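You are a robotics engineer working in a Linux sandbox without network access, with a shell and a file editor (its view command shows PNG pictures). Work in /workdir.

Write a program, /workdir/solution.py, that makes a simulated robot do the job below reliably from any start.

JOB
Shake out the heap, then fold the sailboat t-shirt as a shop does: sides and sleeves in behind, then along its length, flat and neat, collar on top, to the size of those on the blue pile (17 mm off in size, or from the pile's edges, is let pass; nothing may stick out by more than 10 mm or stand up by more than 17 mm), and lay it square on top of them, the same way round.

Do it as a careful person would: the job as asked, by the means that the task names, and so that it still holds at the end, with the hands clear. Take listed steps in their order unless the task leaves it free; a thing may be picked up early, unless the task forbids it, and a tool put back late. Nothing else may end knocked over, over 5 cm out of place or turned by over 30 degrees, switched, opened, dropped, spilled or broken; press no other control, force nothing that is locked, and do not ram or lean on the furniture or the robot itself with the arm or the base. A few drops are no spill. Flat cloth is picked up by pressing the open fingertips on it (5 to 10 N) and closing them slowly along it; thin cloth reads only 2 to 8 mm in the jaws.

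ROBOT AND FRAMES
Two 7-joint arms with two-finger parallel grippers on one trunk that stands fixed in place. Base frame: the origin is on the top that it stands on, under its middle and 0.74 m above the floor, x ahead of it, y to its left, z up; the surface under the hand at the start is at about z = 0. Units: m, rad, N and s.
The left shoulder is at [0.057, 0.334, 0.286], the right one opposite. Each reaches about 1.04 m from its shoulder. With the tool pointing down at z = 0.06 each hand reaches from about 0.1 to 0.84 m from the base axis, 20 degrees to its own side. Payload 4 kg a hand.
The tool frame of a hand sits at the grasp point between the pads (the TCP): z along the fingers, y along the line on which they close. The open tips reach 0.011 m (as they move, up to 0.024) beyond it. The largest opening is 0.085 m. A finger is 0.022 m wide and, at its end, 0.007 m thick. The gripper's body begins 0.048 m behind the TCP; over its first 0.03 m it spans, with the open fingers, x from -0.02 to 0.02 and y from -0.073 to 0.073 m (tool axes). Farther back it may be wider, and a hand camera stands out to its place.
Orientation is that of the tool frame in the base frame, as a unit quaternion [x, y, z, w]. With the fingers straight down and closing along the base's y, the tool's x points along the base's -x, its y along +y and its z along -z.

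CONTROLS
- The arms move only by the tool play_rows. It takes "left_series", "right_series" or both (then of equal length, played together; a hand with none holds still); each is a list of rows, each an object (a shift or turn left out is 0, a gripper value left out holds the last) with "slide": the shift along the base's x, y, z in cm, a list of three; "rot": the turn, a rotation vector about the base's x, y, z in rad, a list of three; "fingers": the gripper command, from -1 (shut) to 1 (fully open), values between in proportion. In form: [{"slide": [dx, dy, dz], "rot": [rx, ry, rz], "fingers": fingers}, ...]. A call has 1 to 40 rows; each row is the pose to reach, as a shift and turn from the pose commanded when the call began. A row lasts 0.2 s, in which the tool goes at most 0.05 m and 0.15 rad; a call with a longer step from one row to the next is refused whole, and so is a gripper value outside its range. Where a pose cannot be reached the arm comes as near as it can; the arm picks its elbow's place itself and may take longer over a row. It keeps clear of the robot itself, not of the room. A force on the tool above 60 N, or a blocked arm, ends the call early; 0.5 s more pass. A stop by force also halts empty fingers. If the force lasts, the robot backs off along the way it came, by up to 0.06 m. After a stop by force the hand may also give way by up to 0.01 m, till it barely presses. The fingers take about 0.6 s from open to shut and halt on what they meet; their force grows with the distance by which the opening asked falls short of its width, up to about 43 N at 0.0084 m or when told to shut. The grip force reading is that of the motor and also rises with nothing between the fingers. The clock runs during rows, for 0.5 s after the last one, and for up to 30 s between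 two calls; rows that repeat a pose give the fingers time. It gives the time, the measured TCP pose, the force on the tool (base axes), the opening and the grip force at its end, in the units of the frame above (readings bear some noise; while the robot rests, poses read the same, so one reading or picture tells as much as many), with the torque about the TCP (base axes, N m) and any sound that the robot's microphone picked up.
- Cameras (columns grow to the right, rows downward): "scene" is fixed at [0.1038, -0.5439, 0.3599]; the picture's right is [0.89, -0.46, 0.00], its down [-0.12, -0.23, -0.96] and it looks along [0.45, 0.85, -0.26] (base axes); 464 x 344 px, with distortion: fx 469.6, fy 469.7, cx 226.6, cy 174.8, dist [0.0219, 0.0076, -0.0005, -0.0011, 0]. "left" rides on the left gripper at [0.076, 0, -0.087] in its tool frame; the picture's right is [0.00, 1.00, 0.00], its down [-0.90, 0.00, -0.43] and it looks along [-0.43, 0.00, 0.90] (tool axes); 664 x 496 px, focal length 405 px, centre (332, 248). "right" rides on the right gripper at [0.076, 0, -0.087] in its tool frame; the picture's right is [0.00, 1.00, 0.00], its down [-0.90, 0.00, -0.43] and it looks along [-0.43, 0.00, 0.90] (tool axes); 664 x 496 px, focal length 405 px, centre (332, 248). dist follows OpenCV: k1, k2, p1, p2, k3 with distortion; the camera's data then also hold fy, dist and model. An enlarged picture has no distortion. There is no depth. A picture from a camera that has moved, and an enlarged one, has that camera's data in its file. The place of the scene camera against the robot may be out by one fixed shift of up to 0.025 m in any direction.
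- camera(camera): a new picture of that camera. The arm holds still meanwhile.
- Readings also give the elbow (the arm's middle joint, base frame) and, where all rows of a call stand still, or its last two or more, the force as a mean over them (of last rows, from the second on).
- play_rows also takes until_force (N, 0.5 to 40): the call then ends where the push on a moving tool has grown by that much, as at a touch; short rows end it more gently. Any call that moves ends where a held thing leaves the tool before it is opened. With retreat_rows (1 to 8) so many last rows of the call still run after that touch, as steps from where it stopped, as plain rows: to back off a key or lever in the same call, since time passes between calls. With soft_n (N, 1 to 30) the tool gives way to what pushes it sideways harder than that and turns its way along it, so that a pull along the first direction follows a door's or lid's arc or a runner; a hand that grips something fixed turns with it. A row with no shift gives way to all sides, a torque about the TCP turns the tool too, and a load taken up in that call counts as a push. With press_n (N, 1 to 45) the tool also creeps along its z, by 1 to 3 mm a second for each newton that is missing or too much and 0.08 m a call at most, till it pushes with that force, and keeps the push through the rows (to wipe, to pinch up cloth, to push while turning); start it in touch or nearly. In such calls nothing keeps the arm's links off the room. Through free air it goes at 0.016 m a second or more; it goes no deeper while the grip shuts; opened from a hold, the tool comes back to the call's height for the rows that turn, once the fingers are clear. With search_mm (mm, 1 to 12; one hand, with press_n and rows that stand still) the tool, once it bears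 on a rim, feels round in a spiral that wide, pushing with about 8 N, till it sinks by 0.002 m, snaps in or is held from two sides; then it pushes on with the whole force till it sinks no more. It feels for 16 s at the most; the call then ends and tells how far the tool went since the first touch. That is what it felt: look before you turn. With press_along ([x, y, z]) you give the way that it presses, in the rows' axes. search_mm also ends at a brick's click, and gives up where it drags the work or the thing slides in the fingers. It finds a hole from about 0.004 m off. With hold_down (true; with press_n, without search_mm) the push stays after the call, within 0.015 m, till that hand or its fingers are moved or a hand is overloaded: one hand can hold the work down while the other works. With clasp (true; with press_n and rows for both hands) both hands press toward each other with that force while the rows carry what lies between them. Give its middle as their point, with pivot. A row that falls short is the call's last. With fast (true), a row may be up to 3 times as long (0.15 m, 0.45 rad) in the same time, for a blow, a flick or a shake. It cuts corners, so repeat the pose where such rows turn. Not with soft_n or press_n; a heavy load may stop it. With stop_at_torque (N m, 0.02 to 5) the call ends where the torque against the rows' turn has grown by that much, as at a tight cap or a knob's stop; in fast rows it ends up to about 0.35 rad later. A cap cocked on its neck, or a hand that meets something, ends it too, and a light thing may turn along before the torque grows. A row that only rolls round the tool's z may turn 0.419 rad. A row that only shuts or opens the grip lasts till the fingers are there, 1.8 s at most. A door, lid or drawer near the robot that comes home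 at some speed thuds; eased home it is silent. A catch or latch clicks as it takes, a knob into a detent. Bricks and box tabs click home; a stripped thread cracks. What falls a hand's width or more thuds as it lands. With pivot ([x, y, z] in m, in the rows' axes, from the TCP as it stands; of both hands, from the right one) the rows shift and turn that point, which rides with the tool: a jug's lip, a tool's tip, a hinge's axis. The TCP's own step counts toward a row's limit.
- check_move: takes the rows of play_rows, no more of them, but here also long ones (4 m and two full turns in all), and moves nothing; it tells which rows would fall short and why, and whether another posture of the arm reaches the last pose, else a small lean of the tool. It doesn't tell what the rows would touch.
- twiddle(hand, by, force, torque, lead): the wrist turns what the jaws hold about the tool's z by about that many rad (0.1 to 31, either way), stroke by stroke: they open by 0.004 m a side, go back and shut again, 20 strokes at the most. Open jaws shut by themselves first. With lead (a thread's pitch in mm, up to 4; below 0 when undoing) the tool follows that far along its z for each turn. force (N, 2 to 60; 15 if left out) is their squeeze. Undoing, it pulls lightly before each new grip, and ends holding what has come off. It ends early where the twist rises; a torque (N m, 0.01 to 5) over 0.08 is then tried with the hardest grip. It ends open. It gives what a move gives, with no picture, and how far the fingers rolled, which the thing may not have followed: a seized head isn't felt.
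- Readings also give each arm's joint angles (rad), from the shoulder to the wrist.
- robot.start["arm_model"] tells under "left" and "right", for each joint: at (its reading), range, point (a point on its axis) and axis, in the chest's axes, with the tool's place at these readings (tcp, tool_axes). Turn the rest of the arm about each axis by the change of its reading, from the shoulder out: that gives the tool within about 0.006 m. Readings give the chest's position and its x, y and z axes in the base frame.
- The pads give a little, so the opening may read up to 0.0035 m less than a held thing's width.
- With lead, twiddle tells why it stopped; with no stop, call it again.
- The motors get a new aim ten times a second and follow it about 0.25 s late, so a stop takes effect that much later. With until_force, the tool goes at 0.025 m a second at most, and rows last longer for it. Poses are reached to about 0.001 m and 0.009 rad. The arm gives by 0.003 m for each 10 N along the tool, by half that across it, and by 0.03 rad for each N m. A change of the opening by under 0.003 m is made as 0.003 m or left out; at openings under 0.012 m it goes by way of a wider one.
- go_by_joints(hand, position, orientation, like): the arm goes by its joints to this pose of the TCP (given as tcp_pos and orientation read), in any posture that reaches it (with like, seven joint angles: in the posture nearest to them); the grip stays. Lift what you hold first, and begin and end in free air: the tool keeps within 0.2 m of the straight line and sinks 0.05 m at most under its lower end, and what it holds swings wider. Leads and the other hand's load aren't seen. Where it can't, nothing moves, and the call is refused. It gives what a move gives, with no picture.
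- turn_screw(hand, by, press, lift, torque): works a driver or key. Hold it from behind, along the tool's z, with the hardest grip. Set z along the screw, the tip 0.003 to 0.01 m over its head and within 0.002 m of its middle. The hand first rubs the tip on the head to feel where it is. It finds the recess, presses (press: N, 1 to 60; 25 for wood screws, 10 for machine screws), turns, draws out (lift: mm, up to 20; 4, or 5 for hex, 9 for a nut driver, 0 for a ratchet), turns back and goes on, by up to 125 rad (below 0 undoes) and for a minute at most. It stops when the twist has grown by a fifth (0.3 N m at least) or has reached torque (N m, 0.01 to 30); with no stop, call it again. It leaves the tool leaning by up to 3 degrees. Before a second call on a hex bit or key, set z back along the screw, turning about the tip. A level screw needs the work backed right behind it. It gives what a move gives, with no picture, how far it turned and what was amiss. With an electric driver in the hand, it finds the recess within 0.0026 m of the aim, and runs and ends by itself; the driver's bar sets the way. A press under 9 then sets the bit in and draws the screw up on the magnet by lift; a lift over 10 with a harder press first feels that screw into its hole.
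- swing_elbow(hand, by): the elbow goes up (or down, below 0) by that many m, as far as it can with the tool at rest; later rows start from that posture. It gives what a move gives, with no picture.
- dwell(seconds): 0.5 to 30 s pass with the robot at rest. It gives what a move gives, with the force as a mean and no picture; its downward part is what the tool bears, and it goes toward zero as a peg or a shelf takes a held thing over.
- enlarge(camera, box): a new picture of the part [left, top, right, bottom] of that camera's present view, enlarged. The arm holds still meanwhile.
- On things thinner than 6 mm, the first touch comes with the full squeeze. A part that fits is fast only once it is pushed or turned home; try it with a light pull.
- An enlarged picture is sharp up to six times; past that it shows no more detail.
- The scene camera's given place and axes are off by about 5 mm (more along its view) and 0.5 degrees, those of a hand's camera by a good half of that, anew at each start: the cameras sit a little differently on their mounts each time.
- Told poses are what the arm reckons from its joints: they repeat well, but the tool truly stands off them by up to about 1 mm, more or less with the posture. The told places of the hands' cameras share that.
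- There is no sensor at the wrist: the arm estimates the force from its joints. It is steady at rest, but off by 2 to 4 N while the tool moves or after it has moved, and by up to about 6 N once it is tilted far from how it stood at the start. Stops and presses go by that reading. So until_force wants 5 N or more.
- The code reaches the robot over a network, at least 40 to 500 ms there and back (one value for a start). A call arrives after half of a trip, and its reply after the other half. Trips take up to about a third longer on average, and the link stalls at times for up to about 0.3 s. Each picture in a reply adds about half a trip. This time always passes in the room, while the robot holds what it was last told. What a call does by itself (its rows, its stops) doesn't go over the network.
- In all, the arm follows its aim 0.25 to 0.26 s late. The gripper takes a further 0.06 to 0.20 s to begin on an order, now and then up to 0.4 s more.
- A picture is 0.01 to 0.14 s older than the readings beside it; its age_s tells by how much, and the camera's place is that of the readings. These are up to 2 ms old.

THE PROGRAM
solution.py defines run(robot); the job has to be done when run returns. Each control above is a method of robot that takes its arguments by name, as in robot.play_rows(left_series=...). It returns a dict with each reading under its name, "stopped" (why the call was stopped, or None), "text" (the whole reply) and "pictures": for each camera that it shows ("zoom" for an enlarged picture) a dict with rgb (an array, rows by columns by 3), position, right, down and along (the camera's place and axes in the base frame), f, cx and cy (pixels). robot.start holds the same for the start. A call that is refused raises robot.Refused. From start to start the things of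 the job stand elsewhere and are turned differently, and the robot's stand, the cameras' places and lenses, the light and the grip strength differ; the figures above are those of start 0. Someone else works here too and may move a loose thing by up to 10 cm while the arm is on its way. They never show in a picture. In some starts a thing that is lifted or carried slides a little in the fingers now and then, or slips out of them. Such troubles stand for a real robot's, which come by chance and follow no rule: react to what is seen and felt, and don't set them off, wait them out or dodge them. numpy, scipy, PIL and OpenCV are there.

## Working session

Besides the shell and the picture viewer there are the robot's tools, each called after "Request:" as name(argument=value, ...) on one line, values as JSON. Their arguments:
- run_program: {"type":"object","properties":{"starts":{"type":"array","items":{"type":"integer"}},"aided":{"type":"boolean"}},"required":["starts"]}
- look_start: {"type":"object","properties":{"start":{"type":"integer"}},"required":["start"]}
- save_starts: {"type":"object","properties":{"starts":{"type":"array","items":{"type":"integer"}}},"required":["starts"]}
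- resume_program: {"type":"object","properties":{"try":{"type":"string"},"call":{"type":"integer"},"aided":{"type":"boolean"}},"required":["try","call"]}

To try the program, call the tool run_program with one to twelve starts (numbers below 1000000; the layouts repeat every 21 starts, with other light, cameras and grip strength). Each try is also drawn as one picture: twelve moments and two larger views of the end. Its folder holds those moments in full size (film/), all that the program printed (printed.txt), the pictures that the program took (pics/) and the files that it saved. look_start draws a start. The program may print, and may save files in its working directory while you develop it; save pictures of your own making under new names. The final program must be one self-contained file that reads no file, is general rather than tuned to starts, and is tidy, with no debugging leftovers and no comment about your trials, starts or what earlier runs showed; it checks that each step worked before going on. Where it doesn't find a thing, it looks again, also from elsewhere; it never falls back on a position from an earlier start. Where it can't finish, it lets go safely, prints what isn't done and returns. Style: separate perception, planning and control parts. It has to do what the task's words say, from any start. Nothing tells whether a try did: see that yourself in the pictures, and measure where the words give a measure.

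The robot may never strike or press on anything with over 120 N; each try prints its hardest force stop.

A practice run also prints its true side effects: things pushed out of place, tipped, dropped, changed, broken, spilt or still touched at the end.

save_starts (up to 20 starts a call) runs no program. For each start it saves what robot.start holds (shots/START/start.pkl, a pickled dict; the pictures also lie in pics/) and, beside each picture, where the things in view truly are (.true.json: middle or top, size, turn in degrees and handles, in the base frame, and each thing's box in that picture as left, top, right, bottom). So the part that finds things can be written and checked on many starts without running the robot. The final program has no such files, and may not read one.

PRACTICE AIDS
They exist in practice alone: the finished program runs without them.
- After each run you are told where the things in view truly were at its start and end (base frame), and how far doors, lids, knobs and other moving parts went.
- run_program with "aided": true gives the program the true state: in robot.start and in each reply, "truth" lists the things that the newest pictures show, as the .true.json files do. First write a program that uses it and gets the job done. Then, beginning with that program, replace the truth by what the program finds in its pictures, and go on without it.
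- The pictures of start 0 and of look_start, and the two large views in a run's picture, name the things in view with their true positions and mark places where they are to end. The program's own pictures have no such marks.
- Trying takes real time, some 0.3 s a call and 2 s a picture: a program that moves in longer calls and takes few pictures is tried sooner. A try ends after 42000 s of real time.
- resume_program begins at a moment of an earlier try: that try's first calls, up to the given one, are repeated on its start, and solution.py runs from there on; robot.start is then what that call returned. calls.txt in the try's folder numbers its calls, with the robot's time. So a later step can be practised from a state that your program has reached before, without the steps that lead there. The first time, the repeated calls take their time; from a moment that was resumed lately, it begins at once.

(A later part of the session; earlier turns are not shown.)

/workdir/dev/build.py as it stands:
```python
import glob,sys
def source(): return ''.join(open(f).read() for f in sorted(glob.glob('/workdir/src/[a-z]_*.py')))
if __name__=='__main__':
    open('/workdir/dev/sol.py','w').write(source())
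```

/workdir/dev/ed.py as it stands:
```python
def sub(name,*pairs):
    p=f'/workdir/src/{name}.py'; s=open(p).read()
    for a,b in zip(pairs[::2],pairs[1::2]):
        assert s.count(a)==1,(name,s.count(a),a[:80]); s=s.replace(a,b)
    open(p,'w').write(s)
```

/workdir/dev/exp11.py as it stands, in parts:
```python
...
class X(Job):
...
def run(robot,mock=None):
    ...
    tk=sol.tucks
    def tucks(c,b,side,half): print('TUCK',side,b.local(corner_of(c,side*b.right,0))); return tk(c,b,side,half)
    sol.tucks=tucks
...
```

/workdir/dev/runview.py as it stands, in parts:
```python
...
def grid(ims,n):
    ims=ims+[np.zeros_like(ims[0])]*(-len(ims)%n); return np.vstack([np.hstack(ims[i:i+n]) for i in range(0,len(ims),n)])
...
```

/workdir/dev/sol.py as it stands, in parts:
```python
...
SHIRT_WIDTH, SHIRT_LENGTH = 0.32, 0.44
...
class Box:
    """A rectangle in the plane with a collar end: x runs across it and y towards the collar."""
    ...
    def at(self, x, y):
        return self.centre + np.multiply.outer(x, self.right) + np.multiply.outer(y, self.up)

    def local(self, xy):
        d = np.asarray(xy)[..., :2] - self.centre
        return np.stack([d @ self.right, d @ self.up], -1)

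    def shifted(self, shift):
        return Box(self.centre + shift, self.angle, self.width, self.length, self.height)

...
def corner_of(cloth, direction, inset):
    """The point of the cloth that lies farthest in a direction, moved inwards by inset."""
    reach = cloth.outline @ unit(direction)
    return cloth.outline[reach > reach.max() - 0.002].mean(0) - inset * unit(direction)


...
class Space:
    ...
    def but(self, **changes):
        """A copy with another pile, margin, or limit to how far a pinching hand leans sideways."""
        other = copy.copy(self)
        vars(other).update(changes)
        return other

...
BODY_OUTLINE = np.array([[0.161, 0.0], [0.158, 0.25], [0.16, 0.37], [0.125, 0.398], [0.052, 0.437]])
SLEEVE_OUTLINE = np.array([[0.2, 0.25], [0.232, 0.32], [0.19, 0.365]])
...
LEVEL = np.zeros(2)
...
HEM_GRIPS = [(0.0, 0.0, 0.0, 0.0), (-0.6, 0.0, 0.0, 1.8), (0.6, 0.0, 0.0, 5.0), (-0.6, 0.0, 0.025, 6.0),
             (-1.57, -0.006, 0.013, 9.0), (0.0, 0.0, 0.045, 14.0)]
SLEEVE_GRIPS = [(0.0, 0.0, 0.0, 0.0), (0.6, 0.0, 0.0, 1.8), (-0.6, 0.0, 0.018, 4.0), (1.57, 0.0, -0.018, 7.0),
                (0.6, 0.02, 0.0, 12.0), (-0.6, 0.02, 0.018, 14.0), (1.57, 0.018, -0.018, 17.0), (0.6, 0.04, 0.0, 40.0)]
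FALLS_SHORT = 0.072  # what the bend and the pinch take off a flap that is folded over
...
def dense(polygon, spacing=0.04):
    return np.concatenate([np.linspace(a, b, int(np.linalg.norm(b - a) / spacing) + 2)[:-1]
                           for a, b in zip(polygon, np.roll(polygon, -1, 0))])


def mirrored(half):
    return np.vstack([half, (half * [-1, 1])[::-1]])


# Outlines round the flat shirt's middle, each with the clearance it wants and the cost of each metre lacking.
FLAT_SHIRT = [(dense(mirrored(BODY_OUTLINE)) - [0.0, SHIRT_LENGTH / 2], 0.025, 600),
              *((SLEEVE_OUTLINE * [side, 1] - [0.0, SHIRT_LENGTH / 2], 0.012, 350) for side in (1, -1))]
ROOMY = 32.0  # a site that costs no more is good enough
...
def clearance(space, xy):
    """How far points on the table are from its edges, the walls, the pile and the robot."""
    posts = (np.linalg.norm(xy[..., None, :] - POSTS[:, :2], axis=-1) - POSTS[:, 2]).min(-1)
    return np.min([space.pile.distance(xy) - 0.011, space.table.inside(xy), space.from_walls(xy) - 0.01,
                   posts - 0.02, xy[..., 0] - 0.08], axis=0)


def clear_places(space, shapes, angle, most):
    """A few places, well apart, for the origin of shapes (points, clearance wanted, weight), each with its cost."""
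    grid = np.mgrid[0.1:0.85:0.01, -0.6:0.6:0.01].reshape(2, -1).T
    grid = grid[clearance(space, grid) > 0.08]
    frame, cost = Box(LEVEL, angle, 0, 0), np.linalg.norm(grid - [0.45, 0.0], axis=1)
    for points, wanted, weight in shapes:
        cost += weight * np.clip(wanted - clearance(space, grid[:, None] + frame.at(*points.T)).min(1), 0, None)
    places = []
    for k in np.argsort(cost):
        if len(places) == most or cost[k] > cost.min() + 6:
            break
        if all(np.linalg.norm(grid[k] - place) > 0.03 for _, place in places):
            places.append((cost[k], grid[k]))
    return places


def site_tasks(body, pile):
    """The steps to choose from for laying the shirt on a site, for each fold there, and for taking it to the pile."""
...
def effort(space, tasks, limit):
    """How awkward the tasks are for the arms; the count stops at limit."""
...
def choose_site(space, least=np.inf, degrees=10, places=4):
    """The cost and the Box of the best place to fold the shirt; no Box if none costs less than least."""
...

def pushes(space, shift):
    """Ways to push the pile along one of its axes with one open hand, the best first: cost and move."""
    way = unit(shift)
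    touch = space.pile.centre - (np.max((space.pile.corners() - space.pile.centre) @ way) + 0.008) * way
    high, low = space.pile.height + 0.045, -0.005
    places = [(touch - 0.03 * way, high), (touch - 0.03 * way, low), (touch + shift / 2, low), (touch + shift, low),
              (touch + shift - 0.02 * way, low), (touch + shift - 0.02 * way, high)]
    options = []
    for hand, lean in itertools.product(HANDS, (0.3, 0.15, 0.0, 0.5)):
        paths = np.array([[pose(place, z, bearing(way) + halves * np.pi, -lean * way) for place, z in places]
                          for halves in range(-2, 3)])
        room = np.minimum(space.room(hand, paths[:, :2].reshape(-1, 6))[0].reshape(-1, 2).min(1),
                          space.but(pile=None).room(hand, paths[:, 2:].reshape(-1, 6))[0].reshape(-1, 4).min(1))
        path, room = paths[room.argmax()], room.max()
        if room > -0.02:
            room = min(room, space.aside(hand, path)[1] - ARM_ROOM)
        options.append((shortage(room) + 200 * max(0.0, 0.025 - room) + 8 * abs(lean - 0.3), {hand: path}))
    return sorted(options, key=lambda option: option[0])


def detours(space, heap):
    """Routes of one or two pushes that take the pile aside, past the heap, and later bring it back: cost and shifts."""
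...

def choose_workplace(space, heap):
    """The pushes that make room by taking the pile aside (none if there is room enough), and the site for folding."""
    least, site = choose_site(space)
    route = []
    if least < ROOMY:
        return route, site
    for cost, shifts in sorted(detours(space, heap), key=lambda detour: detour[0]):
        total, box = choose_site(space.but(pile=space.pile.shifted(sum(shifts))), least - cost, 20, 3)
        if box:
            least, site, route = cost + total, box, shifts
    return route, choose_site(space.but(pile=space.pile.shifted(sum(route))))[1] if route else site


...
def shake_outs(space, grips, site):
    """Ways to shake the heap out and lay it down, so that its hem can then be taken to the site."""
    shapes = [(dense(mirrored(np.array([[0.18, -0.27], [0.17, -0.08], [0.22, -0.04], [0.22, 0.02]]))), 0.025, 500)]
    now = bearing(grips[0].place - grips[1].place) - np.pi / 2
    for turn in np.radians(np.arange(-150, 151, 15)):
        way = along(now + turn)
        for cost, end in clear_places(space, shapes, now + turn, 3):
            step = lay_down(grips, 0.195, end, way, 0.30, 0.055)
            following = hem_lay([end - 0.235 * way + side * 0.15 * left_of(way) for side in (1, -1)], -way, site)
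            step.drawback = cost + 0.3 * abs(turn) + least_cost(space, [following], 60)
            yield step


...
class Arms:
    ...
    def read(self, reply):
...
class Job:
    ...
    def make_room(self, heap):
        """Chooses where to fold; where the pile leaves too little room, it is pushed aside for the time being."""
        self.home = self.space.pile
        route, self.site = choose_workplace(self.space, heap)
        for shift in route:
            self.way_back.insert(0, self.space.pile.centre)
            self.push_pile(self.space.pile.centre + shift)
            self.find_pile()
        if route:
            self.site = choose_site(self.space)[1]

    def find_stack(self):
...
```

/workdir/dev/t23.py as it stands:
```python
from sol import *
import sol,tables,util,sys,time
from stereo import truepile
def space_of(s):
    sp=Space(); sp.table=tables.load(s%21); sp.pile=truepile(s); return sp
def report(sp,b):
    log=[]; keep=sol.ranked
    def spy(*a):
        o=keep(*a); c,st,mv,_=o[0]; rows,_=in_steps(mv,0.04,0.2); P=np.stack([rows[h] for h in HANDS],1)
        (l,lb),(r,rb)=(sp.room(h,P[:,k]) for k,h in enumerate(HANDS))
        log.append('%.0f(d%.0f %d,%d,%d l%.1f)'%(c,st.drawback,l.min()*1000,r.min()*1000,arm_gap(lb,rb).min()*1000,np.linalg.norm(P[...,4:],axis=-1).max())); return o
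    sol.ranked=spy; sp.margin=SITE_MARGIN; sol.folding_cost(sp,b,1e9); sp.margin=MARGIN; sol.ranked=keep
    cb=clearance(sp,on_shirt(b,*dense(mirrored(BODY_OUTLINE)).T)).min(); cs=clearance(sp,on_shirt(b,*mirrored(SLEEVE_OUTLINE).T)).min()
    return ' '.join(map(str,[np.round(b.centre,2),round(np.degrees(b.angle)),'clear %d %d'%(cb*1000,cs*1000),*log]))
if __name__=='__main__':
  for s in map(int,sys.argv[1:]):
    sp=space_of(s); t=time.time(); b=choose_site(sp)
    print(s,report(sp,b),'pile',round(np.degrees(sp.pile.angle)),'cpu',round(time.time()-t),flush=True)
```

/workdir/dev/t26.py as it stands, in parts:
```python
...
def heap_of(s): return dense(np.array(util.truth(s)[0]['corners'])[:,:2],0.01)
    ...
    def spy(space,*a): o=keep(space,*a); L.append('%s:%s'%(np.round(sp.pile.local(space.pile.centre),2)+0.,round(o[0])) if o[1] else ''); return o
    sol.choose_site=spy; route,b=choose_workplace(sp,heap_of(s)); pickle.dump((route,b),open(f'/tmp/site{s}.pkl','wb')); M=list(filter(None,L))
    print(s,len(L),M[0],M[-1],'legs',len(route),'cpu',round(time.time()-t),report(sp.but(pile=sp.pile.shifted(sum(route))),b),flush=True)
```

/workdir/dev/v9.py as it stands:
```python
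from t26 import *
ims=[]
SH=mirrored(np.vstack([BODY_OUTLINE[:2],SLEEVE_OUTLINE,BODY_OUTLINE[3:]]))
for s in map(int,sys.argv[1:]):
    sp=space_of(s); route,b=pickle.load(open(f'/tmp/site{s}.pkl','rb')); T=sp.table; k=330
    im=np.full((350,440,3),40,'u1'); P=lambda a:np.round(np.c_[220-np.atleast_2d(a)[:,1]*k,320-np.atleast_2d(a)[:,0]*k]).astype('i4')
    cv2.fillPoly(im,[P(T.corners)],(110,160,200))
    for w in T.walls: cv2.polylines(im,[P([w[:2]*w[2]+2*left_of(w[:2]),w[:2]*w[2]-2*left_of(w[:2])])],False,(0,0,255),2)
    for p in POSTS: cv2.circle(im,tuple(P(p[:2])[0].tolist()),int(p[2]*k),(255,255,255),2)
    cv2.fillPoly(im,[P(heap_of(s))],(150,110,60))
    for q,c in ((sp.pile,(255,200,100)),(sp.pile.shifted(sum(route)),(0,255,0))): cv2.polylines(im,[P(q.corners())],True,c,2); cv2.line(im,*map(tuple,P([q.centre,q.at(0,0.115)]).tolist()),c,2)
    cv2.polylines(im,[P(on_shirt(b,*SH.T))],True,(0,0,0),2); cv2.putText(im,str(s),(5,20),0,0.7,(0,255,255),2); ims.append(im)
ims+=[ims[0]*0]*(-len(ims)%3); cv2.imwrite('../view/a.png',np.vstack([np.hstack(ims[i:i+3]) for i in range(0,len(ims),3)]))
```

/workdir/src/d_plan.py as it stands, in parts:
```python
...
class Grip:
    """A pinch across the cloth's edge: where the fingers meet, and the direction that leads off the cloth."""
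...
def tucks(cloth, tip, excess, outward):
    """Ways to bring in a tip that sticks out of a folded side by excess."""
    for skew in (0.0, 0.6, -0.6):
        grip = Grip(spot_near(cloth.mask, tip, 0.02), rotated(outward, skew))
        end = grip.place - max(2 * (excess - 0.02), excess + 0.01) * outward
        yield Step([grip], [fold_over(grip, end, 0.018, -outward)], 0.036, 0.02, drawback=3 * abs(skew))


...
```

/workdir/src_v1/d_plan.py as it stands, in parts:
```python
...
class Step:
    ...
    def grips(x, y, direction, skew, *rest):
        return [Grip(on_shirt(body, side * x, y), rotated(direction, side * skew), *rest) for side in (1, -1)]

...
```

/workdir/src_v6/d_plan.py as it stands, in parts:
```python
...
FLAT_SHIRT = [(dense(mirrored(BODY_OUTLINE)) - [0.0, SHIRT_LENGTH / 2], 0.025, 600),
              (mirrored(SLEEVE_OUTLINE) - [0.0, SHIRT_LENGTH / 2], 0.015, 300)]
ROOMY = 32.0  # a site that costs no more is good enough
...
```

View /workdir/view/a.png

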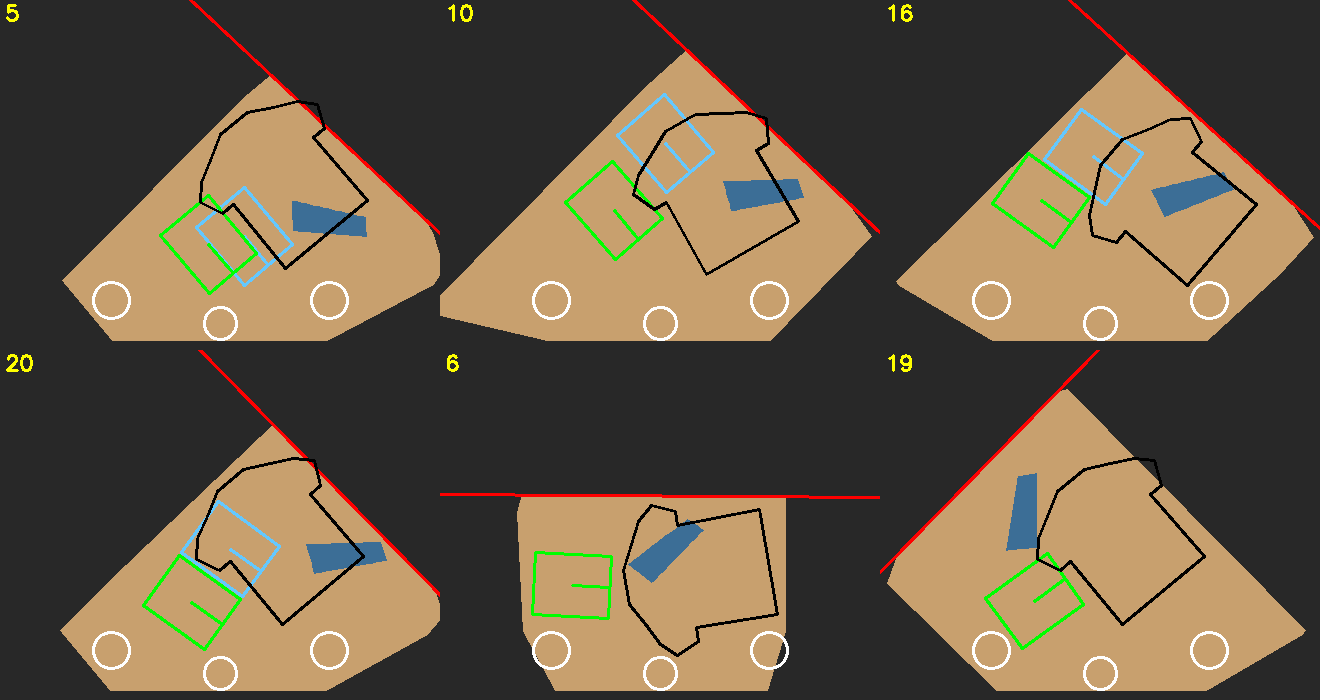

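```bash
cd /workdir/dev; cat > /tmp/e2.py <<'E'
from ed import sub
sub('d_plan','''*((SLEEVE_OUTLINE * [side, 1] - [0.0, SHIRT_LENGTH / 2], 0.012, 350) for side in (1, -1))]''','''*((SLEEVE_OUTLINE * [side, 1] - [0.0, SHIRT_LENGTH / 2], 0.015, 130) for side in (1, -1))]''',
'''(dense(mirrored(BODY_OUTLINE)) - [0.0, SHIRT_LENGTH / 2], 0.025, 600),''','''(dense(mirrored(BODY_OUTLINE)) - [0.0, SHIRT_LENGTH / 2], 0.025, 400),''',
'''def clear_places(space, shapes, angle, most):
    """A few places, well apart, for the origin of shapes (points, clearance wanted, weight), each with its cost."""
''','''def crowding(space, shapes, places, angle):
    """The cost of putting the origin of shapes (points, clearance wanted, weight) at each of some places."""
    frame, cost = Box(LEVEL, angle, 0, 0), np.linalg.norm(places - [0.45, 0.0], axis=1)
    for points, wanted, weight in shapes:
        lack = np.clip(wanted - clearance(space, places[:, None] + frame.at(*points.T)).min(1), 0, None)
        cost += weight * lack * (1 + lack / 0.03)
    return cost


def clear_places(space, shapes, angle, most):
    """A few places, well apart, for the origin of shapes, each with its cost."""
''',
'''    frame, cost = Box(LEVEL, angle, 0, 0), np.linalg.norm(grid - [0.45, 0.0], axis=1)
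    for points, wanted, weight in shapes:
        cost += weight * np.clip(wanted - clearance(space, grid[:, None] + frame.at(*points.T)).min(1), 0, None)
    places = []
''','''    cost, places = crowding(space, shapes, grid, angle), []
''',
'''[0.22, -0.04], [0.22, 0.02]]))), 0.025, 500)]''','''[0.22, -0.04], [0.22, 0.02]]))), 0.025, 300)]''',
'''def pushes(space, shift):''','''def refined(space, least, site):
    """The site shifted and turned in small steps for as long as that lowers its cost."""
    changes = np.array(list(itertools.product((0, 1, -1), repeat=3))[1:]) * [0.008, 0.008, 0.05]
    for _ in range(8):
        start = site
        for change in changes:
            box = Box(site.centre + change[:2], site.angle + change[2], site.width, site.length)
            cost = crowding(space, FLAT_SHIRT, box.centre[None], box.angle)[0]
            cost += effort(space, site_tasks(box, space.pile), least - cost)
            if cost < least - 0.3:
                least, site = cost, box
        if site is start:
            break
    return site


def pushes(space, shift):''',
'''    """The pushes that make room by taking the pile aside (none if there is room enough), and the site for folding."""
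    least, site = choose_site(space)
    route = []
    if least < ROOMY:
        return route, site
    for cost, shifts in sorted(detours(space, heap), key=lambda detour: detour[0]):
        total, box = choose_site(space.but(pile=space.pile.shifted(sum(shifts))), least - cost, 20, 3)
        if box:
            least, site, route = cost + total, box, shifts
    return route, choose_site(space.but(pile=space.pile.shifted(sum(route))))[1] if route else site
''','''    """The pushes that make room by taking the pile aside; none if there is room enough."""
    least, route = choose_site(space)[0], []
    for cost, shifts in sorted(detours(space, heap), key=lambda detour: detour[0]) if least > ROOMY else ():
        total, site = choose_site(space.but(pile=space.pile.shifted(sum(shifts))), least - cost, 20, 3)
        if site:
            least, route = cost + total, shifts
    return route
''',
'def choose_workplace(','def choose_route(',
'(1.57, 0.0, -0.018, 7.0)','(1.57, 0.0, -0.018, 10.0)','(1.57, 0.018, -0.018, 17.0)','(1.57, 0.018, -0.018, 20.0)','(-1.57, -0.006, 0.013, 9.0)','(-1.57, -0.006, 0.013, 11.0)',
"each with the clearance it wants and the cost of each metre lacking","each with the clearance it wants and the weight of a lack")
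sub('f_job','''        route, self.site = choose_workplace(self.space, heap)
        for shift in route:
''','''        for shift in choose_route(self.space, heap):
''','''        if route:
            self.site = choose_site(self.space)[1]
''','''        self.site = refined(self.space, *choose_site(self.space))
''')
E
PYTHONPATH=. python /tmp/e2.py && python build.py; python - <<'E'
s=open('t26.py').read()
s=s.replace("route,b=choose_workplace(sp,heap_of(s));","route=choose_route(sp,heap_of(s)); q=sp.but(pile=sp.pile.shifted(sum(route))); b=refined(q,*spy(q));")
open('t26.py','w').write(s)
E
(python t26.py 5 10 1 19 > /tmp/o5 2>&1 &  python t26.py 20 16 6 > /tmp/o20 2>&1; wait); cat /tmp/o5 /tmp/o20 | sort -n | sed 's/  */ /g'; python v9.py 5 10 16 20 6 19
```

```text
Still running in the background as job /tmp/bash_jobs.1000/b308a4f4e990 (pid 15298).
```

```bash
cat /tmp/bash_jobs.1000/b308a4f4e990/stdout
```

```text
1 3 [0. 0.]:54 [0. 0.]:54 legs 0 cpu 25 [ 0.31 -0.11] 93 clear 24 -6 10(d0 18,6,20) 5(d0 33,22,22) 12(d10 29,18,80) 11(d9 31,22,59) 3(d0 18,20,20)
5 19 [0. 0.]:340 [ 0.1 -0.05]:79 legs 2 cpu 82 [ 0.43 -0.17] 37 clear 14 -37 5(d0 22,12,21) 5(d0 30,18,21) 18(d10 23,24,80) 6(d2 22,20,60) 9(d2 10,23,26)
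6 2 [0. 0.]:95 [0. 0.]:95 legs 0 cpu 183 [ 0.3 -0.1] 93 clear 17 -14 17(d0 4,7,3) 3(d0 31,21,22) 15(d12 24,24,109) 11(d9 25,20,52) 20(d6 18,26,14)
10 26 [0. 0.]:181 [-0.05 -0.05]:77 legs 2 cpu 219 [0.28 0. ] 90 clear 14 -31 11(d0 5,20,5) 10(d0 40,15,19) 2(d0 25,20,39) 9(d4 22,22,22) 24(d6 6,27,11)
16 26 [0. 0.]:173 [ 0.2 -0.05]:60 legs 2 cpu 140 [ 0.37 -0.2 ] 50 clear 4 7 3(d0 17,20,49) 18(d6 9,16,14) 9(d2 23,32,63) 3(d0 22,19,38) 11(d6 23,24,18)
19 2 [0. 0.]:67 [0. 0.]:67 legs 0 cpu 81 [ 0.4 -0.05] 40 clear 22 -28 7(d0 10,25,26) 4(d0 16,21,22) 3(d2 43,34,113) 5(d2 10,33,113) 25(d6 21,17,17)
20 32 [0. 0.]:498 [0.2 0. ]:76 legs 1 cpu 286 [ 0.41 -0.16] 34 clear 20 -20 3(d0 22,22,36) 6(d0 18,18,28) 14(d10 32,30,84) 4(d2 34,22,106) 28(d8 1,20,11)
```

View /workdir/view/a.png

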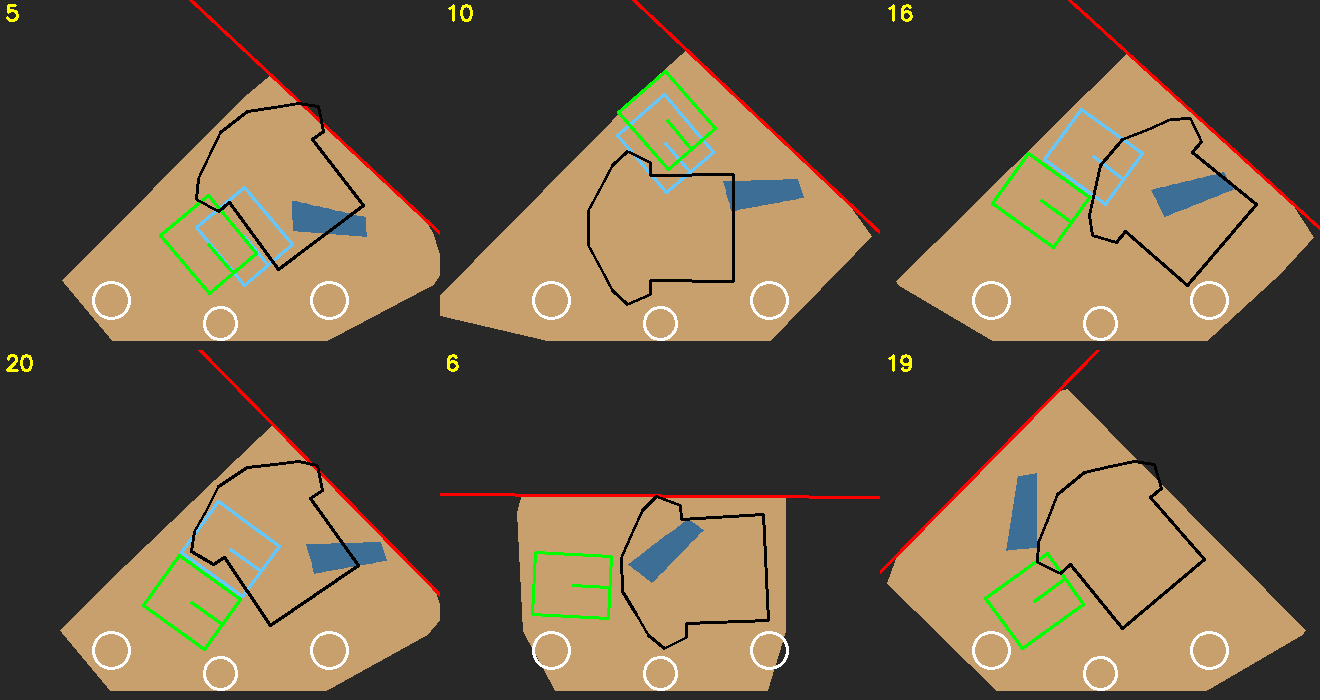

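```bash
cd /workdir/dev; cat > /tmp/e2.py <<'E'
from ed import sub
import re
s=open('/workdir/src/d_plan.py').read()
a=s.index('def refined('); b=s.index('def pushes(')
s=s[:a]+s[b:]
a=s.index('def crowding('); b=s.index('def clear_places(')
s=s[:a]+s[b:]
open('/workdir/src/d_plan.py','w').write(s)
sub('d_plan','''*((SLEEVE_OUTLINE * [side, 1] - [0.0, SHIRT_LENGTH / 2], 0.015, 130) for side in (1, -1))]''','''(mirrored(SLEEVE_OUTLINE) - [0.0, SHIRT_LENGTH / 2], 0.015, 300)]''',
'0.025, 400),','0.025, 600),','0.025, 300)]\n    now','0.025, 500)]\n    now',
'''    """A few places, well apart, for the origin of shapes, each with its cost."""
''','''    """A few places, well apart, for the origin of shapes (points, clearance wanted, weight), each with its cost."""
''',
'''    cost, places = crowding(space, shapes, grid, angle), []
''','''    frame, cost = Box(LEVEL, angle, 0, 0), np.linalg.norm(grid - [0.45, 0.0], axis=1)
    for points, wanted, weight in shapes:
        cost += weight * np.clip(wanted - clearance(space, grid[:, None] + frame.at(*points.T)).min(1), 0, None)
    places = []
''',"the weight of a lack","the cost of each metre lacking")
sub('f_job','refined(self.space, *choose_site(self.space))','choose_site(self.space)[1]')
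E
PYTHONPATH=. python /tmp/e2.py && python build.py; sed -i 's/b=refined(q,\*spy(q));/b=spy(q)[1];/' t26.py
cat > variants.py <<'E'
import numpy as np
V={363:dict(one=1),376:dict(one=1),384:dict(one=1),360:dict(one=1,force=1),369:dict(force=2)}
def patch(sol,X,v):
    if v.get('force'):
        keep=X.fold_sides
        def fs(job,b):
            sol.SLEEVE_GRIPS=[g for g in sol.SLEEVE_GRIPS if g[0]>1]
            if v['force']>1: sol.HEM_GRIPS=[g for g in sol.HEM_GRIPS if g[0]<-1]
            return keep(job,b)
        X.fold_sides=fs
    if v.get('one'):
        keep2,stack=sol.stackings,X.stack
        def single(holds,packet,pile,ground=0.0):
            sol.PACKET_GRIPS=[(0.0,0.15,1,0),(0.0,0.15,0.4,4),(0.0,0.4,1,7)]
            for st in keep2(holds,packet,pile,ground):
                grip=sol.Grip(np.mean(holds,0),-packet.up); grip.pose=(st.grips[0].pose+st.grips[1].pose)/2
                st.grips=[grip]; st.paths=[(st.paths[0]+st.paths[1])/2]; yield st
        def st(job,packet):
            sol.stackings=single; stack(job,packet)
        X.stack=st
E
python - <<'E'
s=open('exp11.py').read()
s=s.replace("def tucks(c,b,side,half): print('TUCK',side,b.local(corner_of(c,side*b.right,0))); return tk(c,b,side,half)","def tucks(c,tip,e,o): print('TUCK',tip,e); return tk(c,tip,e,o)\n    sf=sol.second_fold_line\n    def line(*a): o=sf(*a); print('LINE',o); return o\n    sol.second_fold_line=line")
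open('exp11.py','w').write(s)
E
cat t16.py | head -50; (python t26.py 5 10 1 > /tmp/o5 2>&1 &  python t26.py 16 20 6 > /tmp/o20 2>&1; wait); cat /tmp/o5 /tmp/o20 | sort -n | sed 's/  */ /g'
```

```text
import sys,io,contextlib,traceback,mock,importlib,sol,tables,time,numpy as np
from sol import *
exp=importlib.import_module(sys.argv[1])
def clipx(P,lo,hi): return np.c_[P[:,0].clip(lo,hi),P[:,1]]
SH=mirrored(np.array([[0.161,0],[0.158,0.25],[0.2,0.25],[0.232,0.32],[0.19,0.365],[0.125,0.398],[0.052,0.437]]))
JOB=[None]; init=Job.__init__
def spy(s,r): JOB[0]=s; init(s,r)
Job.__init__=spy
keep=sol.shaken_area
def cso(step):
    o=keep(step); c=o.mean(0); JOB[0].area=Box(c,bearing(o[0]-o[3]),0,0); m.polys=[(JOB[0].area.at(*np.array([[0.155,-0.12],[0.16,0.02],[0.21,0.1],[0.05,0.16],[-0.05,0.16],[-0.21,0.1],[-0.16,0.02],[-0.155,-0.12]]).T),(65,110,150),0.004)]; return o
sol.shaken_area=cso
pp=Job.push_pile
def push_pile(job,goal):
    old=job.space.pile.centre; pp(job,goal); d=job.space.pile.centre-old; m.pile=dict(m.pile,centre=[*(np.array(m.pile['centre'][:2])+d),0.031])
    if len(m.polys[0])>2 and m.polys[0][2]>0.05: m.polys=[(p[0]+d,*p[1:]) for p in m.polys]
Job.push_pile=push_pile
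sol.relief=lambda views,places:np.full(len(places),0.039 if len(places)>0 else 0)
def hook():
    n=[0]
    def h(s,w0):
        if any(w0[h]<0.001 and s.w[h]>0.01 for h in HANDS):
            job=JOB[0]; i=min(n[0],5); n[0]+=1
            strip=clipx(SH,-0.092,0.092); pk=np.array([[0.092,-0.028],[0.092,0.2],[-0.092,0.2],[-0.092,-0.028]])
            put=lambda P:on_shirt(job.site,*P.T)
            P=[SH,put(SH),put(clipx(SH,-0.09,1)),put(strip),put(pk),job.space.pile.corners()][i]
            s.polys=[(P,(65,110,150),0.054 if i==5 else 0.004)]+([(job.space.pile.corners(-0.06) if i==5 else put(np.array([[.03,.05],[.03,.1],[-.03,.1],[-.03,.05]])),(200,60,60),0.055 if i==5 else 0.016)] if i>=4 else [])
    return h
s=int(sys.argv[2]); m=mock.Mock(s%21,tables.load(s%21),True); m.hook=hook()
c=np.array(m.shirt['own_corners'])[:,:2]; u=unit(c[2]-c[3]); mid=(c[2]+c[3])/2
m.polys=[(np.array([c[2]+0.012*u,mid+0.09*left_of(u)-0.02*u,c[3]-0.022*u,mid-0.09*left_of(u)-0.02*u]),(65,110,150))]
buf=io.StringIO(); t=time.time()
try:
    with contextlib.redirect_stdout(buf): exp.run(m,s)
except Exception: print(traceback.format_exc()[-700:])
L=buf.getvalue().split('\n')
print(s,'t',round(m.t),'worst',round(m.worst,3),'cpu',round(time.time()-t,1),*[l[:90] for l in L if l.startswith(('ROOM','SITE','Not','The','Start'))],'db',*[l.split()[2] for l in L if l.startswith('PLAN')],'mock',buf.getvalue().count('MOCK'),flush=True)
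open(f'/tmp/mock{s}.txt','w').write(buf.getvalue())
1 3 [0. 0.]:53 [0. 0.]:53 legs 0 cpu 10 [ 0.31 -0.1 ] 90 clear 14 -5 8(d0 18,10,21) 5(d0 33,21,23) 13(d10 27,22,78) 11(d7 26,20,112) 3(d0 18,21,20)
5 19 [0. 0.]:257 [ 0.1 -0.05]:67 legs 2 cpu 103 [ 0.43 -0.16] 40 clear 13 -27 2(d0 21,24,37) 4(d0 31,20,19) 25(d15 4,30,20) 7(d0 6,19,114) 9(d2 10,23,26)
6 2 [0. 0.]:93 [0. 0.]:93 legs 0 cpu 50 [ 0.31 -0.1 ] 90 clear 14 -23 25(d0 6,10,13) 4(d0 33,21,23) 15(d12 29,23,108) 11(d7 26,20,112) 19(d6 18,26,20)
10 26 [0. 0.]:135 [0.25 0.05]:57 legs 2 cpu 150 [ 0.45 -0.16] 40 clear 27 -38 1(d0 23,19,56) 5(d0 34,18,12) 20(d10 22,19,85) 12(d10 21,22,87) 3(d0 21,20,28)
16 26 [0. 0.]:160 [ 0.2 -0.05]:60 legs 2 cpu 137 [ 0.37 -0.2 ] 50 clear 4 7 3(d0 17,20,49) 18(d6 9,16,14) 9(d2 23,32,63) 3(d0 22,19,38) 11(d6 23,24,18)
20 32 [0. 0.]:391 [ 0.2 -0.05]:67 legs 2 cpu 215 [ 0.39 -0.16] 30 clear 26 -11 2(d0 19,20,41) 15(d0 23,2,27) 14(d10 21,20,80) 5(d2 25,25,60) 23(d2 4,20,7)
```

```bash
cd /workdir/dev; sed -i 's/^V=.*/V={363:dict(one=1),376:dict(one=1),374:dict(one=1),360:dict(one=1,force=1),369:dict(force=2)}/' variants.py; (python t16.py exp11 360 > /tmp/o5 2>&1; python t16.py exp11 369 >> /tmp/o5 2>&1) & (python t16.py exp11 363 > /tmp/o20 2>&1;  python t16.py exp11 376 >> /tmp/o20 2>&1); wait; cat /tmp/o5 /tmp/o20; grep "^PLAN" /tmp/mock363.txt | tail -1; grep "^PLAN" /tmp/mock376.txt | tail -1; cat ../solution.py
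```

```text
360 t 206 worst -0.001 cpu 51.8 ROOM 0 [0. 0.] heap 282 38 SITE [ 0.47 -0.11] 1.7453292519943295 The shirt lies folded on the pile. db 4.6 0.0 10.0 10.0 2.0 0 mock 0
369 t 203 worst -0.01 cpu 72.5 ROOM 0 [0. 0.] heap 277 60 SITE [ 0.49 -0.12] 1.5707963267948966 The shirt lies folded on the pile. db 3.1 0.0 21.0 21.0 0.0 0 mock 0
363 t 257 worst -0.004 cpu 68.4 ROOM 0 [0. 0.] heap 270 38 SITE [ 0.31 -0.1 ] 1.5707963267948966 The shirt lies folded on the pile. db 38.7 2.1 6.8 11.8 0.0 0 mock 0
376 t 210 worst -0.017 cpu 48.0 ROOM 0 [0. 0.] heap 268 36 SITE [ 0.39 -0.06] 0.6981317007977318 The shirt lies folded on the pile. db 3.4 0.0 1.8 1.8 0.0 0 mock 2
PLAN 163 0 {'left': (array([ 0.31 , -0.12 ,  0.004, -0.   ,  0.   ,  0.3  ]), array([ 0.262,  0.364,  0.06 , -0.055,  0.222,  0.399]), np.float64(0.42))}
PLAN 138 0 {'left': (array([ 0.376, -0.073,  0.004, -0.87 ,  0.229,  0.193]), array([0.153, 0.277, 0.06 , 0.628, 0.615, 0.324]), np.float64(0.61))}
import sys,traceback; sys.path[:0]=['/workdir/dev']
import exp11
def run(robot):
    try: exp11.run(robot)
    except Exception: print(traceback.format_exc(),flush=True)
```

Request:
run_program(starts=[358,360,362,363,367,369,373,374,376,377,383,384])

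```text
start 358: the program ran to its end; ended at 455 s after 289 calls; force stops 0; side effects: none; picture: runs/021_start358/film.png
truly, at the start (base frame, m): sailboat t-shirt middle [0.372, -0.062, 0.032], its own corners (two of the hem, then the upper outer ends) [[0.451, -0.067, 0.001], [0.378, -0.066, 0.001], [0.335, 0.042, 0.001], [0.417, -0.145, 0.001]], the middle of its top edge [0.292, -0.029, 0.005], 21% lying open; folded t-shirt middle [0.321, 0.262, 0.031], turned -176.0 degrees; folded t-shirt middle [0.328, 0.25, 0.01], turned -179.0 degrees
truly, at the end (base frame, m): sailboat t-shirt middle [0.35, -0.08, 0.008], its own corners (two of the hem, then the upper outer ends) [[0.199, -0.29, 0.002], [0.454, -0.312, 0.019], [0.395, 0.005, 0.006], [0.168, 0.041, 0.001]], the middle of its top edge [0.419, 0.088, 0.002], 68% lying open; folded t-shirt middle [0.321, 0.262, 0.031], turned -176.0 degrees; folded t-shirt middle [0.328, 0.25, 0.01], turned -179.0 degrees

start 360: the program ran to its end; ended at 311 s after 186 calls; force stops 0; side effects: none; picture: runs/021_start360/film.png
truly, at the start (base frame, m): sailboat t-shirt middle [0.602, -0.077, 0.032], its own corners (two of the hem, then the upper outer ends) [[0.681, -0.073, 0.001], [0.609, -0.081, 0.001], [0.552, 0.021, 0.001], [0.657, -0.154, 0.001]], the middle of its top edge [0.518, -0.055, 0.005], 21% lying open; folded t-shirt middle [0.394, 0.252, 0.031], turned -166.0 degrees; folded t-shirt middle [0.406, 0.242, 0.01], turned -169.0 degrees
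truly, at the end (base frame, m): sailboat t-shirt middle [0.385, 0.259, 0.055], its own corners (two of the hem, then the upper outer ends) [[0.427, 0.195, 0.061], [0.398, 0.181, 0.055], [0.328, 0.237, 0.064], [0.479, 0.297, 0.043]], the middle of its top edge [0.368, 0.136, 0.043], 28% lying open; folded t-shirt middle [0.394, 0.252, 0.031], turned -166.0 degrees; folded t-shirt middle [0.406, 0.242, 0.01], turned -169.0 degrees

start 362: the program ran to its end; ended at 472 s after 326 calls; force stops 0; side effects: tee pile was pushed out of place; picture: runs/021_start362/film.png
truly, at the start (base frame, m): sailboat t-shirt middle [0.294, -0.326, 0.032], its own corners (two of the hem, then the upper outer ends) [[0.344, -0.388, 0.001], [0.295, -0.334, 0.001], [0.346, -0.228, 0.001], [0.264, -0.415, 0.001]], the middle of its top edge [0.264, -0.245, 0.005], 21% lying open; folded t-shirt middle [0.256, -0.073, 0.031], turned 130.0 degrees; folded t-shirt middle [0.247, -0.078, 0.01], turned 128.0 degrees
truly, at the end (base frame, m): sailboat t-shirt middle [0.295, -0.085, 0.053], its own corners (two of the hem, then the upper outer ends) [[0.267, -0.18, 0.001], [0.267, -0.112, 0.062], [0.285, 0.045, 0.046], [0.352, -0.191, 0.028]], the middle of its top edge [0.179, -0.068, 0.027], 27% lying open; folded t-shirt middle [0.3, -0.027, 0.031], turned 134.0 degrees; folded t-shirt middle [0.29, -0.03, 0.01], turned 132.0 degrees

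start 363: the program ran to its end; ended at 320 s after 206 calls; force stops 0; side effects: none; picture: runs/021_start363/film.png
truly, at the start (base frame, m): sailboat t-shirt middle [0.361, -0.025, 0.032], its own corners (two of the hem, then the upper outer ends) [[0.441, -0.026, 0.001], [0.368, -0.029, 0.001], [0.319, 0.077, 0.001], [0.411, -0.106, 0.001]], the middle of its top edge [0.279, 0.003, 0.005], 20% lying open; folded t-shirt middle [0.257, 0.268, 0.031], turned 177.0 degrees; folded t-shirt middle [0.257, 0.258, 0.01], turned 174.0 degrees
truly, at the end (base frame, m): sailboat t-shirt middle [0.242, 0.276, 0.055], its own corners (two of the hem, then the upper outer ends) [[0.227, 0.218, 0.051], [0.198, 0.217, 0.057], [0.211, 0.255, 0.055], [0.292, 0.248, 0.06]], the middle of its top edge [0.223, 0.156, 0.043], 27% lying open; folded t-shirt middle [0.257, 0.268, 0.031], turned 177.0 degrees; folded t-shirt middle [0.257, 0.258, 0.01], turned 174.0 degrees

start 367: the program ran to its end; ended at 431 s after 304 calls; force stops 0; side effects: none; picture: runs/021_start367/film.png
truly, at the start (base frame, m): sailboat t-shirt middle [0.381, -0.313, 0.032], its own corners (two of the hem, then the upper outer ends) [[0.445, -0.36, 0.001], [0.384, -0.32, 0.001], [0.406, -0.205, 0.001], [0.375, -0.407, 0.001]], the middle of its top edge [0.331, -0.242, 0.005], 20% lying open; folded t-shirt middle [0.535, -0.015, 0.031], turned 131.0 degrees; folded t-shirt middle [0.528, -0.021, 0.01], turned 128.0 degrees
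truly, at the end (base frame, m): sailboat t-shirt middle [0.523, -0.011, 0.056], its own corners (two of the hem, then the upper outer ends) [[0.465, -0.064, 0.053], [0.447, -0.045, 0.054], [0.424, 0.001, 0.059], [0.586, -0.059, 0.044]], the middle of its top edge [0.466, -0.118, 0.043], 26% lying open; folded t-shirt middle [0.524, -0.018, 0.031], turned 135.0 degrees; folded t-shirt middle [0.516, -0.02, 0.01], turned 133.0 degrees

start 369: the program ran to its end; ended at 225 s after 131 calls; force stops 0; side effects: none; picture: runs/021_start369/film.png
truly, at the start (base frame, m): sailboat t-shirt middle [0.646, -0.05, 0.032], its own corners (two of the hem, then the upper outer ends) [[0.725, -0.05, 0.001], [0.652, -0.054, 0.001], [0.601, 0.051, 0.001], [0.696, -0.13, 0.001]], the middle of its top edge [0.563, -0.023, 0.005], 21% lying open; folded t-shirt middle [0.521, 0.256, 0.031], turned -174.0 degrees; folded t-shirt middle [0.529, 0.244, 0.01], turned -177.0 degrees
truly, at the end (base frame, m): sailboat t-shirt middle [0.509, -0.326, 0.013], its own corners (two of the hem, then the upper outer ends) [[0.53, -0.384, 0.011], [0.493, -0.394, 0.005], [0.523, -0.339, 0.013], [0.584, -0.308, 0.034]], the middle of its top edge [0.514, -0.401, -0.05], 23% lying open; folded t-shirt middle [0.521, 0.256, 0.031], turned -174.0 degrees; folded t-shirt middle [0.529, 0.244, 0.01], turned -177.0 degrees

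start 373: the program ran to its end; ended at 402 s after 243 calls; force stops 0; side effects: none; picture: runs/021_start373/film.png
truly, at the start (base frame, m): sailboat t-shirt middle [0.382, -0.281, 0.032], its own corners (two of the hem, then the upper outer ends) [[0.454, -0.314, 0.001], [0.386, -0.287, 0.001], [0.385, -0.171, 0.001], [0.394, -0.375, 0.001]], the middle of its top edge [0.319, -0.221, 0.005], 21% lying open; folded t-shirt middle [0.496, 0.022, 0.031], turned 144.0 degrees; folded t-shirt middle [0.496, 0.006, 0.01], turned 142.0 degrees
truly, at the end (base frame, m): sailboat t-shirt middle [0.334, -0.242, 0.014], its own corners (two of the hem, then the upper outer ends) [[0.283, -0.303, 0.01], [0.259, -0.281, 0.012], [0.29, -0.115, 0.012], [0.419, -0.298, 0.012]], the middle of its top edge [0.221, -0.326, 0.002], 31% lying open; folded t-shirt middle [0.497, 0.038, 0.031], turned 148.0 degrees; folded t-shirt middle [0.496, 0.032, 0.01], turned 147.0 degrees

start 374: the program ran to its end; ended at 388 s after 284 calls; force stops 0; side effects: none; picture: runs/021_start374/film.png
truly, at the start (base frame, m): sailboat t-shirt middle [0.275, -0.418, 0.032], its own corners (two of the hem, then the upper outer ends) [[0.276, -0.497, 0.001], [0.271, -0.424, 0.001], [0.375, -0.372, 0.001], [0.196, -0.47, 0.001]], the middle of its top edge [0.301, -0.335, 0.005], 21% lying open; folded t-shirt middle [0.571, -0.204, 0.031], turned 97.0 degrees; folded t-shirt middle [0.56, -0.213, 0.01], turned 94.0 degrees
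truly, at the end (base frame, m): sailboat t-shirt middle [0.259, 0.224, 0.016], its own corners (two of the hem, then the upper outer ends) [[0.182, 0.247, 0.01], [0.207, 0.276, 0.008], [0.271, 0.274, 0.02], [0.222, 0.186, 0.02]], the middle of its top edge [0.163, 0.295, 0.002], 29% lying open

start 376: the program ran to its end; ended at 329 s after 217 calls; force stops 0; side effects: none; picture: runs/021_start376/film.png
truly, at the start (base frame, m): sailboat t-shirt middle [0.478, 0.224, 0.032], its own corners (two of the hem, then the upper outer ends) [[0.535, 0.278, 0.001], [0.485, 0.226, 0.001], [0.376, 0.268, 0.001], [0.569, 0.2, 0.001]], the middle of its top edge [0.399, 0.188, 0.005], 21% lying open; folded t-shirt middle [0.21, 0.199, 0.031], turned -144.0 degrees; folded t-shirt middle [0.214, 0.19, 0.01], turned -147.0 degrees
truly, at the end (base frame, m): sailboat t-shirt middle [0.181, 0.197, 0.054], its own corners (two of the hem, then the upper outer ends) [[0.225, 0.12, 0.056], [0.188, 0.123, 0.05], [0.098, 0.166, 0.036], [0.221, 0.194, 0.053]], the middle of its top edge [0.23, 0.092, 0.043], 27% lying open; folded t-shirt middle [0.209, 0.199, 0.031], turned -144.0 degrees; folded t-shirt middle [0.214, 0.19, 0.01], turned -147.0 degrees

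start 377: the program ran to its end; ended at 560 s after 325 calls; force stops 0; side effects: none; picture: runs/021_start377/film.png
truly, at the start (base frame, m): sailboat t-shirt middle [0.343, -0.383, 0.032], its own corners (two of the hem, then the upper outer ends) [[0.406, -0.43, 0.001], [0.345, -0.39, 0.001], [0.368, -0.275, 0.001], [0.336, -0.477, 0.001]], the middle of its top edge [0.293, -0.312, 0.005], 20% lying open; folded t-shirt middle [0.368, -0.031, 0.031], turned 144.0 degrees; folded t-shirt middle [0.368, -0.047, 0.01], turned 141.0 degrees
truly, at the end (base frame, m): sailboat t-shirt middle [0.365, -0.234, 0.012], its own corners (two of the hem, then the upper outer ends) [[0.219, -0.155, 0.002], [0.48, -0.059, 0.002], [0.583, -0.259, 0.006], [0.168, -0.384, 0.008]], the middle of its top edge [0.369, -0.25, 0.002], 52% lying open; folded t-shirt middle [0.367, -0.026, 0.031], turned 147.0 degrees; folded t-shirt middle [0.363, -0.038, 0.01], turned 146.0 degrees

start 383: the program ran to its end; ended at 511 s after 339 calls; force stops 0; side effects: none; picture: runs/021_start383/film.png
truly, at the start (base frame, m): sailboat t-shirt middle [0.294, -0.326, 0.032], its own corners (two of the hem, then the upper outer ends) [[0.344, -0.388, 0.001], [0.295, -0.334, 0.001], [0.346, -0.228, 0.001], [0.264, -0.415, 0.001]], the middle of its top edge [0.264, -0.245, 0.005], 21% lying open; folded t-shirt middle [0.256, -0.073, 0.031], turned 130.0 degrees; folded t-shirt middle [0.247, -0.078, 0.01], turned 128.0 degrees
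truly, at the end (base frame, m): sailboat t-shirt middle [0.243, -0.033, 0.053], its own corners (two of the hem, then the upper outer ends) [[0.186, -0.073, 0.063], [0.163, -0.038, 0.054], [0.153, -0.022, 0.017], [0.367, -0.026, 0.051]], the middle of its top edge [0.196, -0.133, 0.039], 26% lying open; folded t-shirt middle [0.282, -0.058, 0.031], turned 134.0 degrees; folded t-shirt middle [0.268, -0.056, 0.01], turned 131.0 degrees

start 384: the program ran to its end; ended at 381 s after 209 calls; force stops 0; side effects: none; picture: runs/021_start384/film.png
truly, at the start (base frame, m): sailboat t-shirt middle [0.361, -0.025, 0.032], its own corners (two of the hem, then the upper outer ends) [[0.441, -0.026, 0.001], [0.368, -0.029, 0.001], [0.319, 0.077, 0.001], [0.411, -0.106, 0.001]], the middle of its top edge [0.279, 0.003, 0.005], 20% lying open; folded t-shirt middle [0.257, 0.268, 0.031], turned 177.0 degrees; folded t-shirt middle [0.257, 0.258, 0.01], turned 174.0 degrees
truly, at the end (base frame, m): sailboat t-shirt middle [0.245, 0.278, 0.055], its own corners (two of the hem, then the upper outer ends) [[0.271, 0.198, 0.056], [0.202, 0.209, 0.053], [0.215, 0.237, 0.063], [0.333, 0.285, 0.059]], the middle of its top edge [0.237, 0.158, 0.043], 29% lying open; folded t-shirt middle [0.257, 0.268, 0.031], turned 177.0 degrees; folded t-shirt middle [0.257, 0.258, 0.01], turned 174.0 degrees
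```

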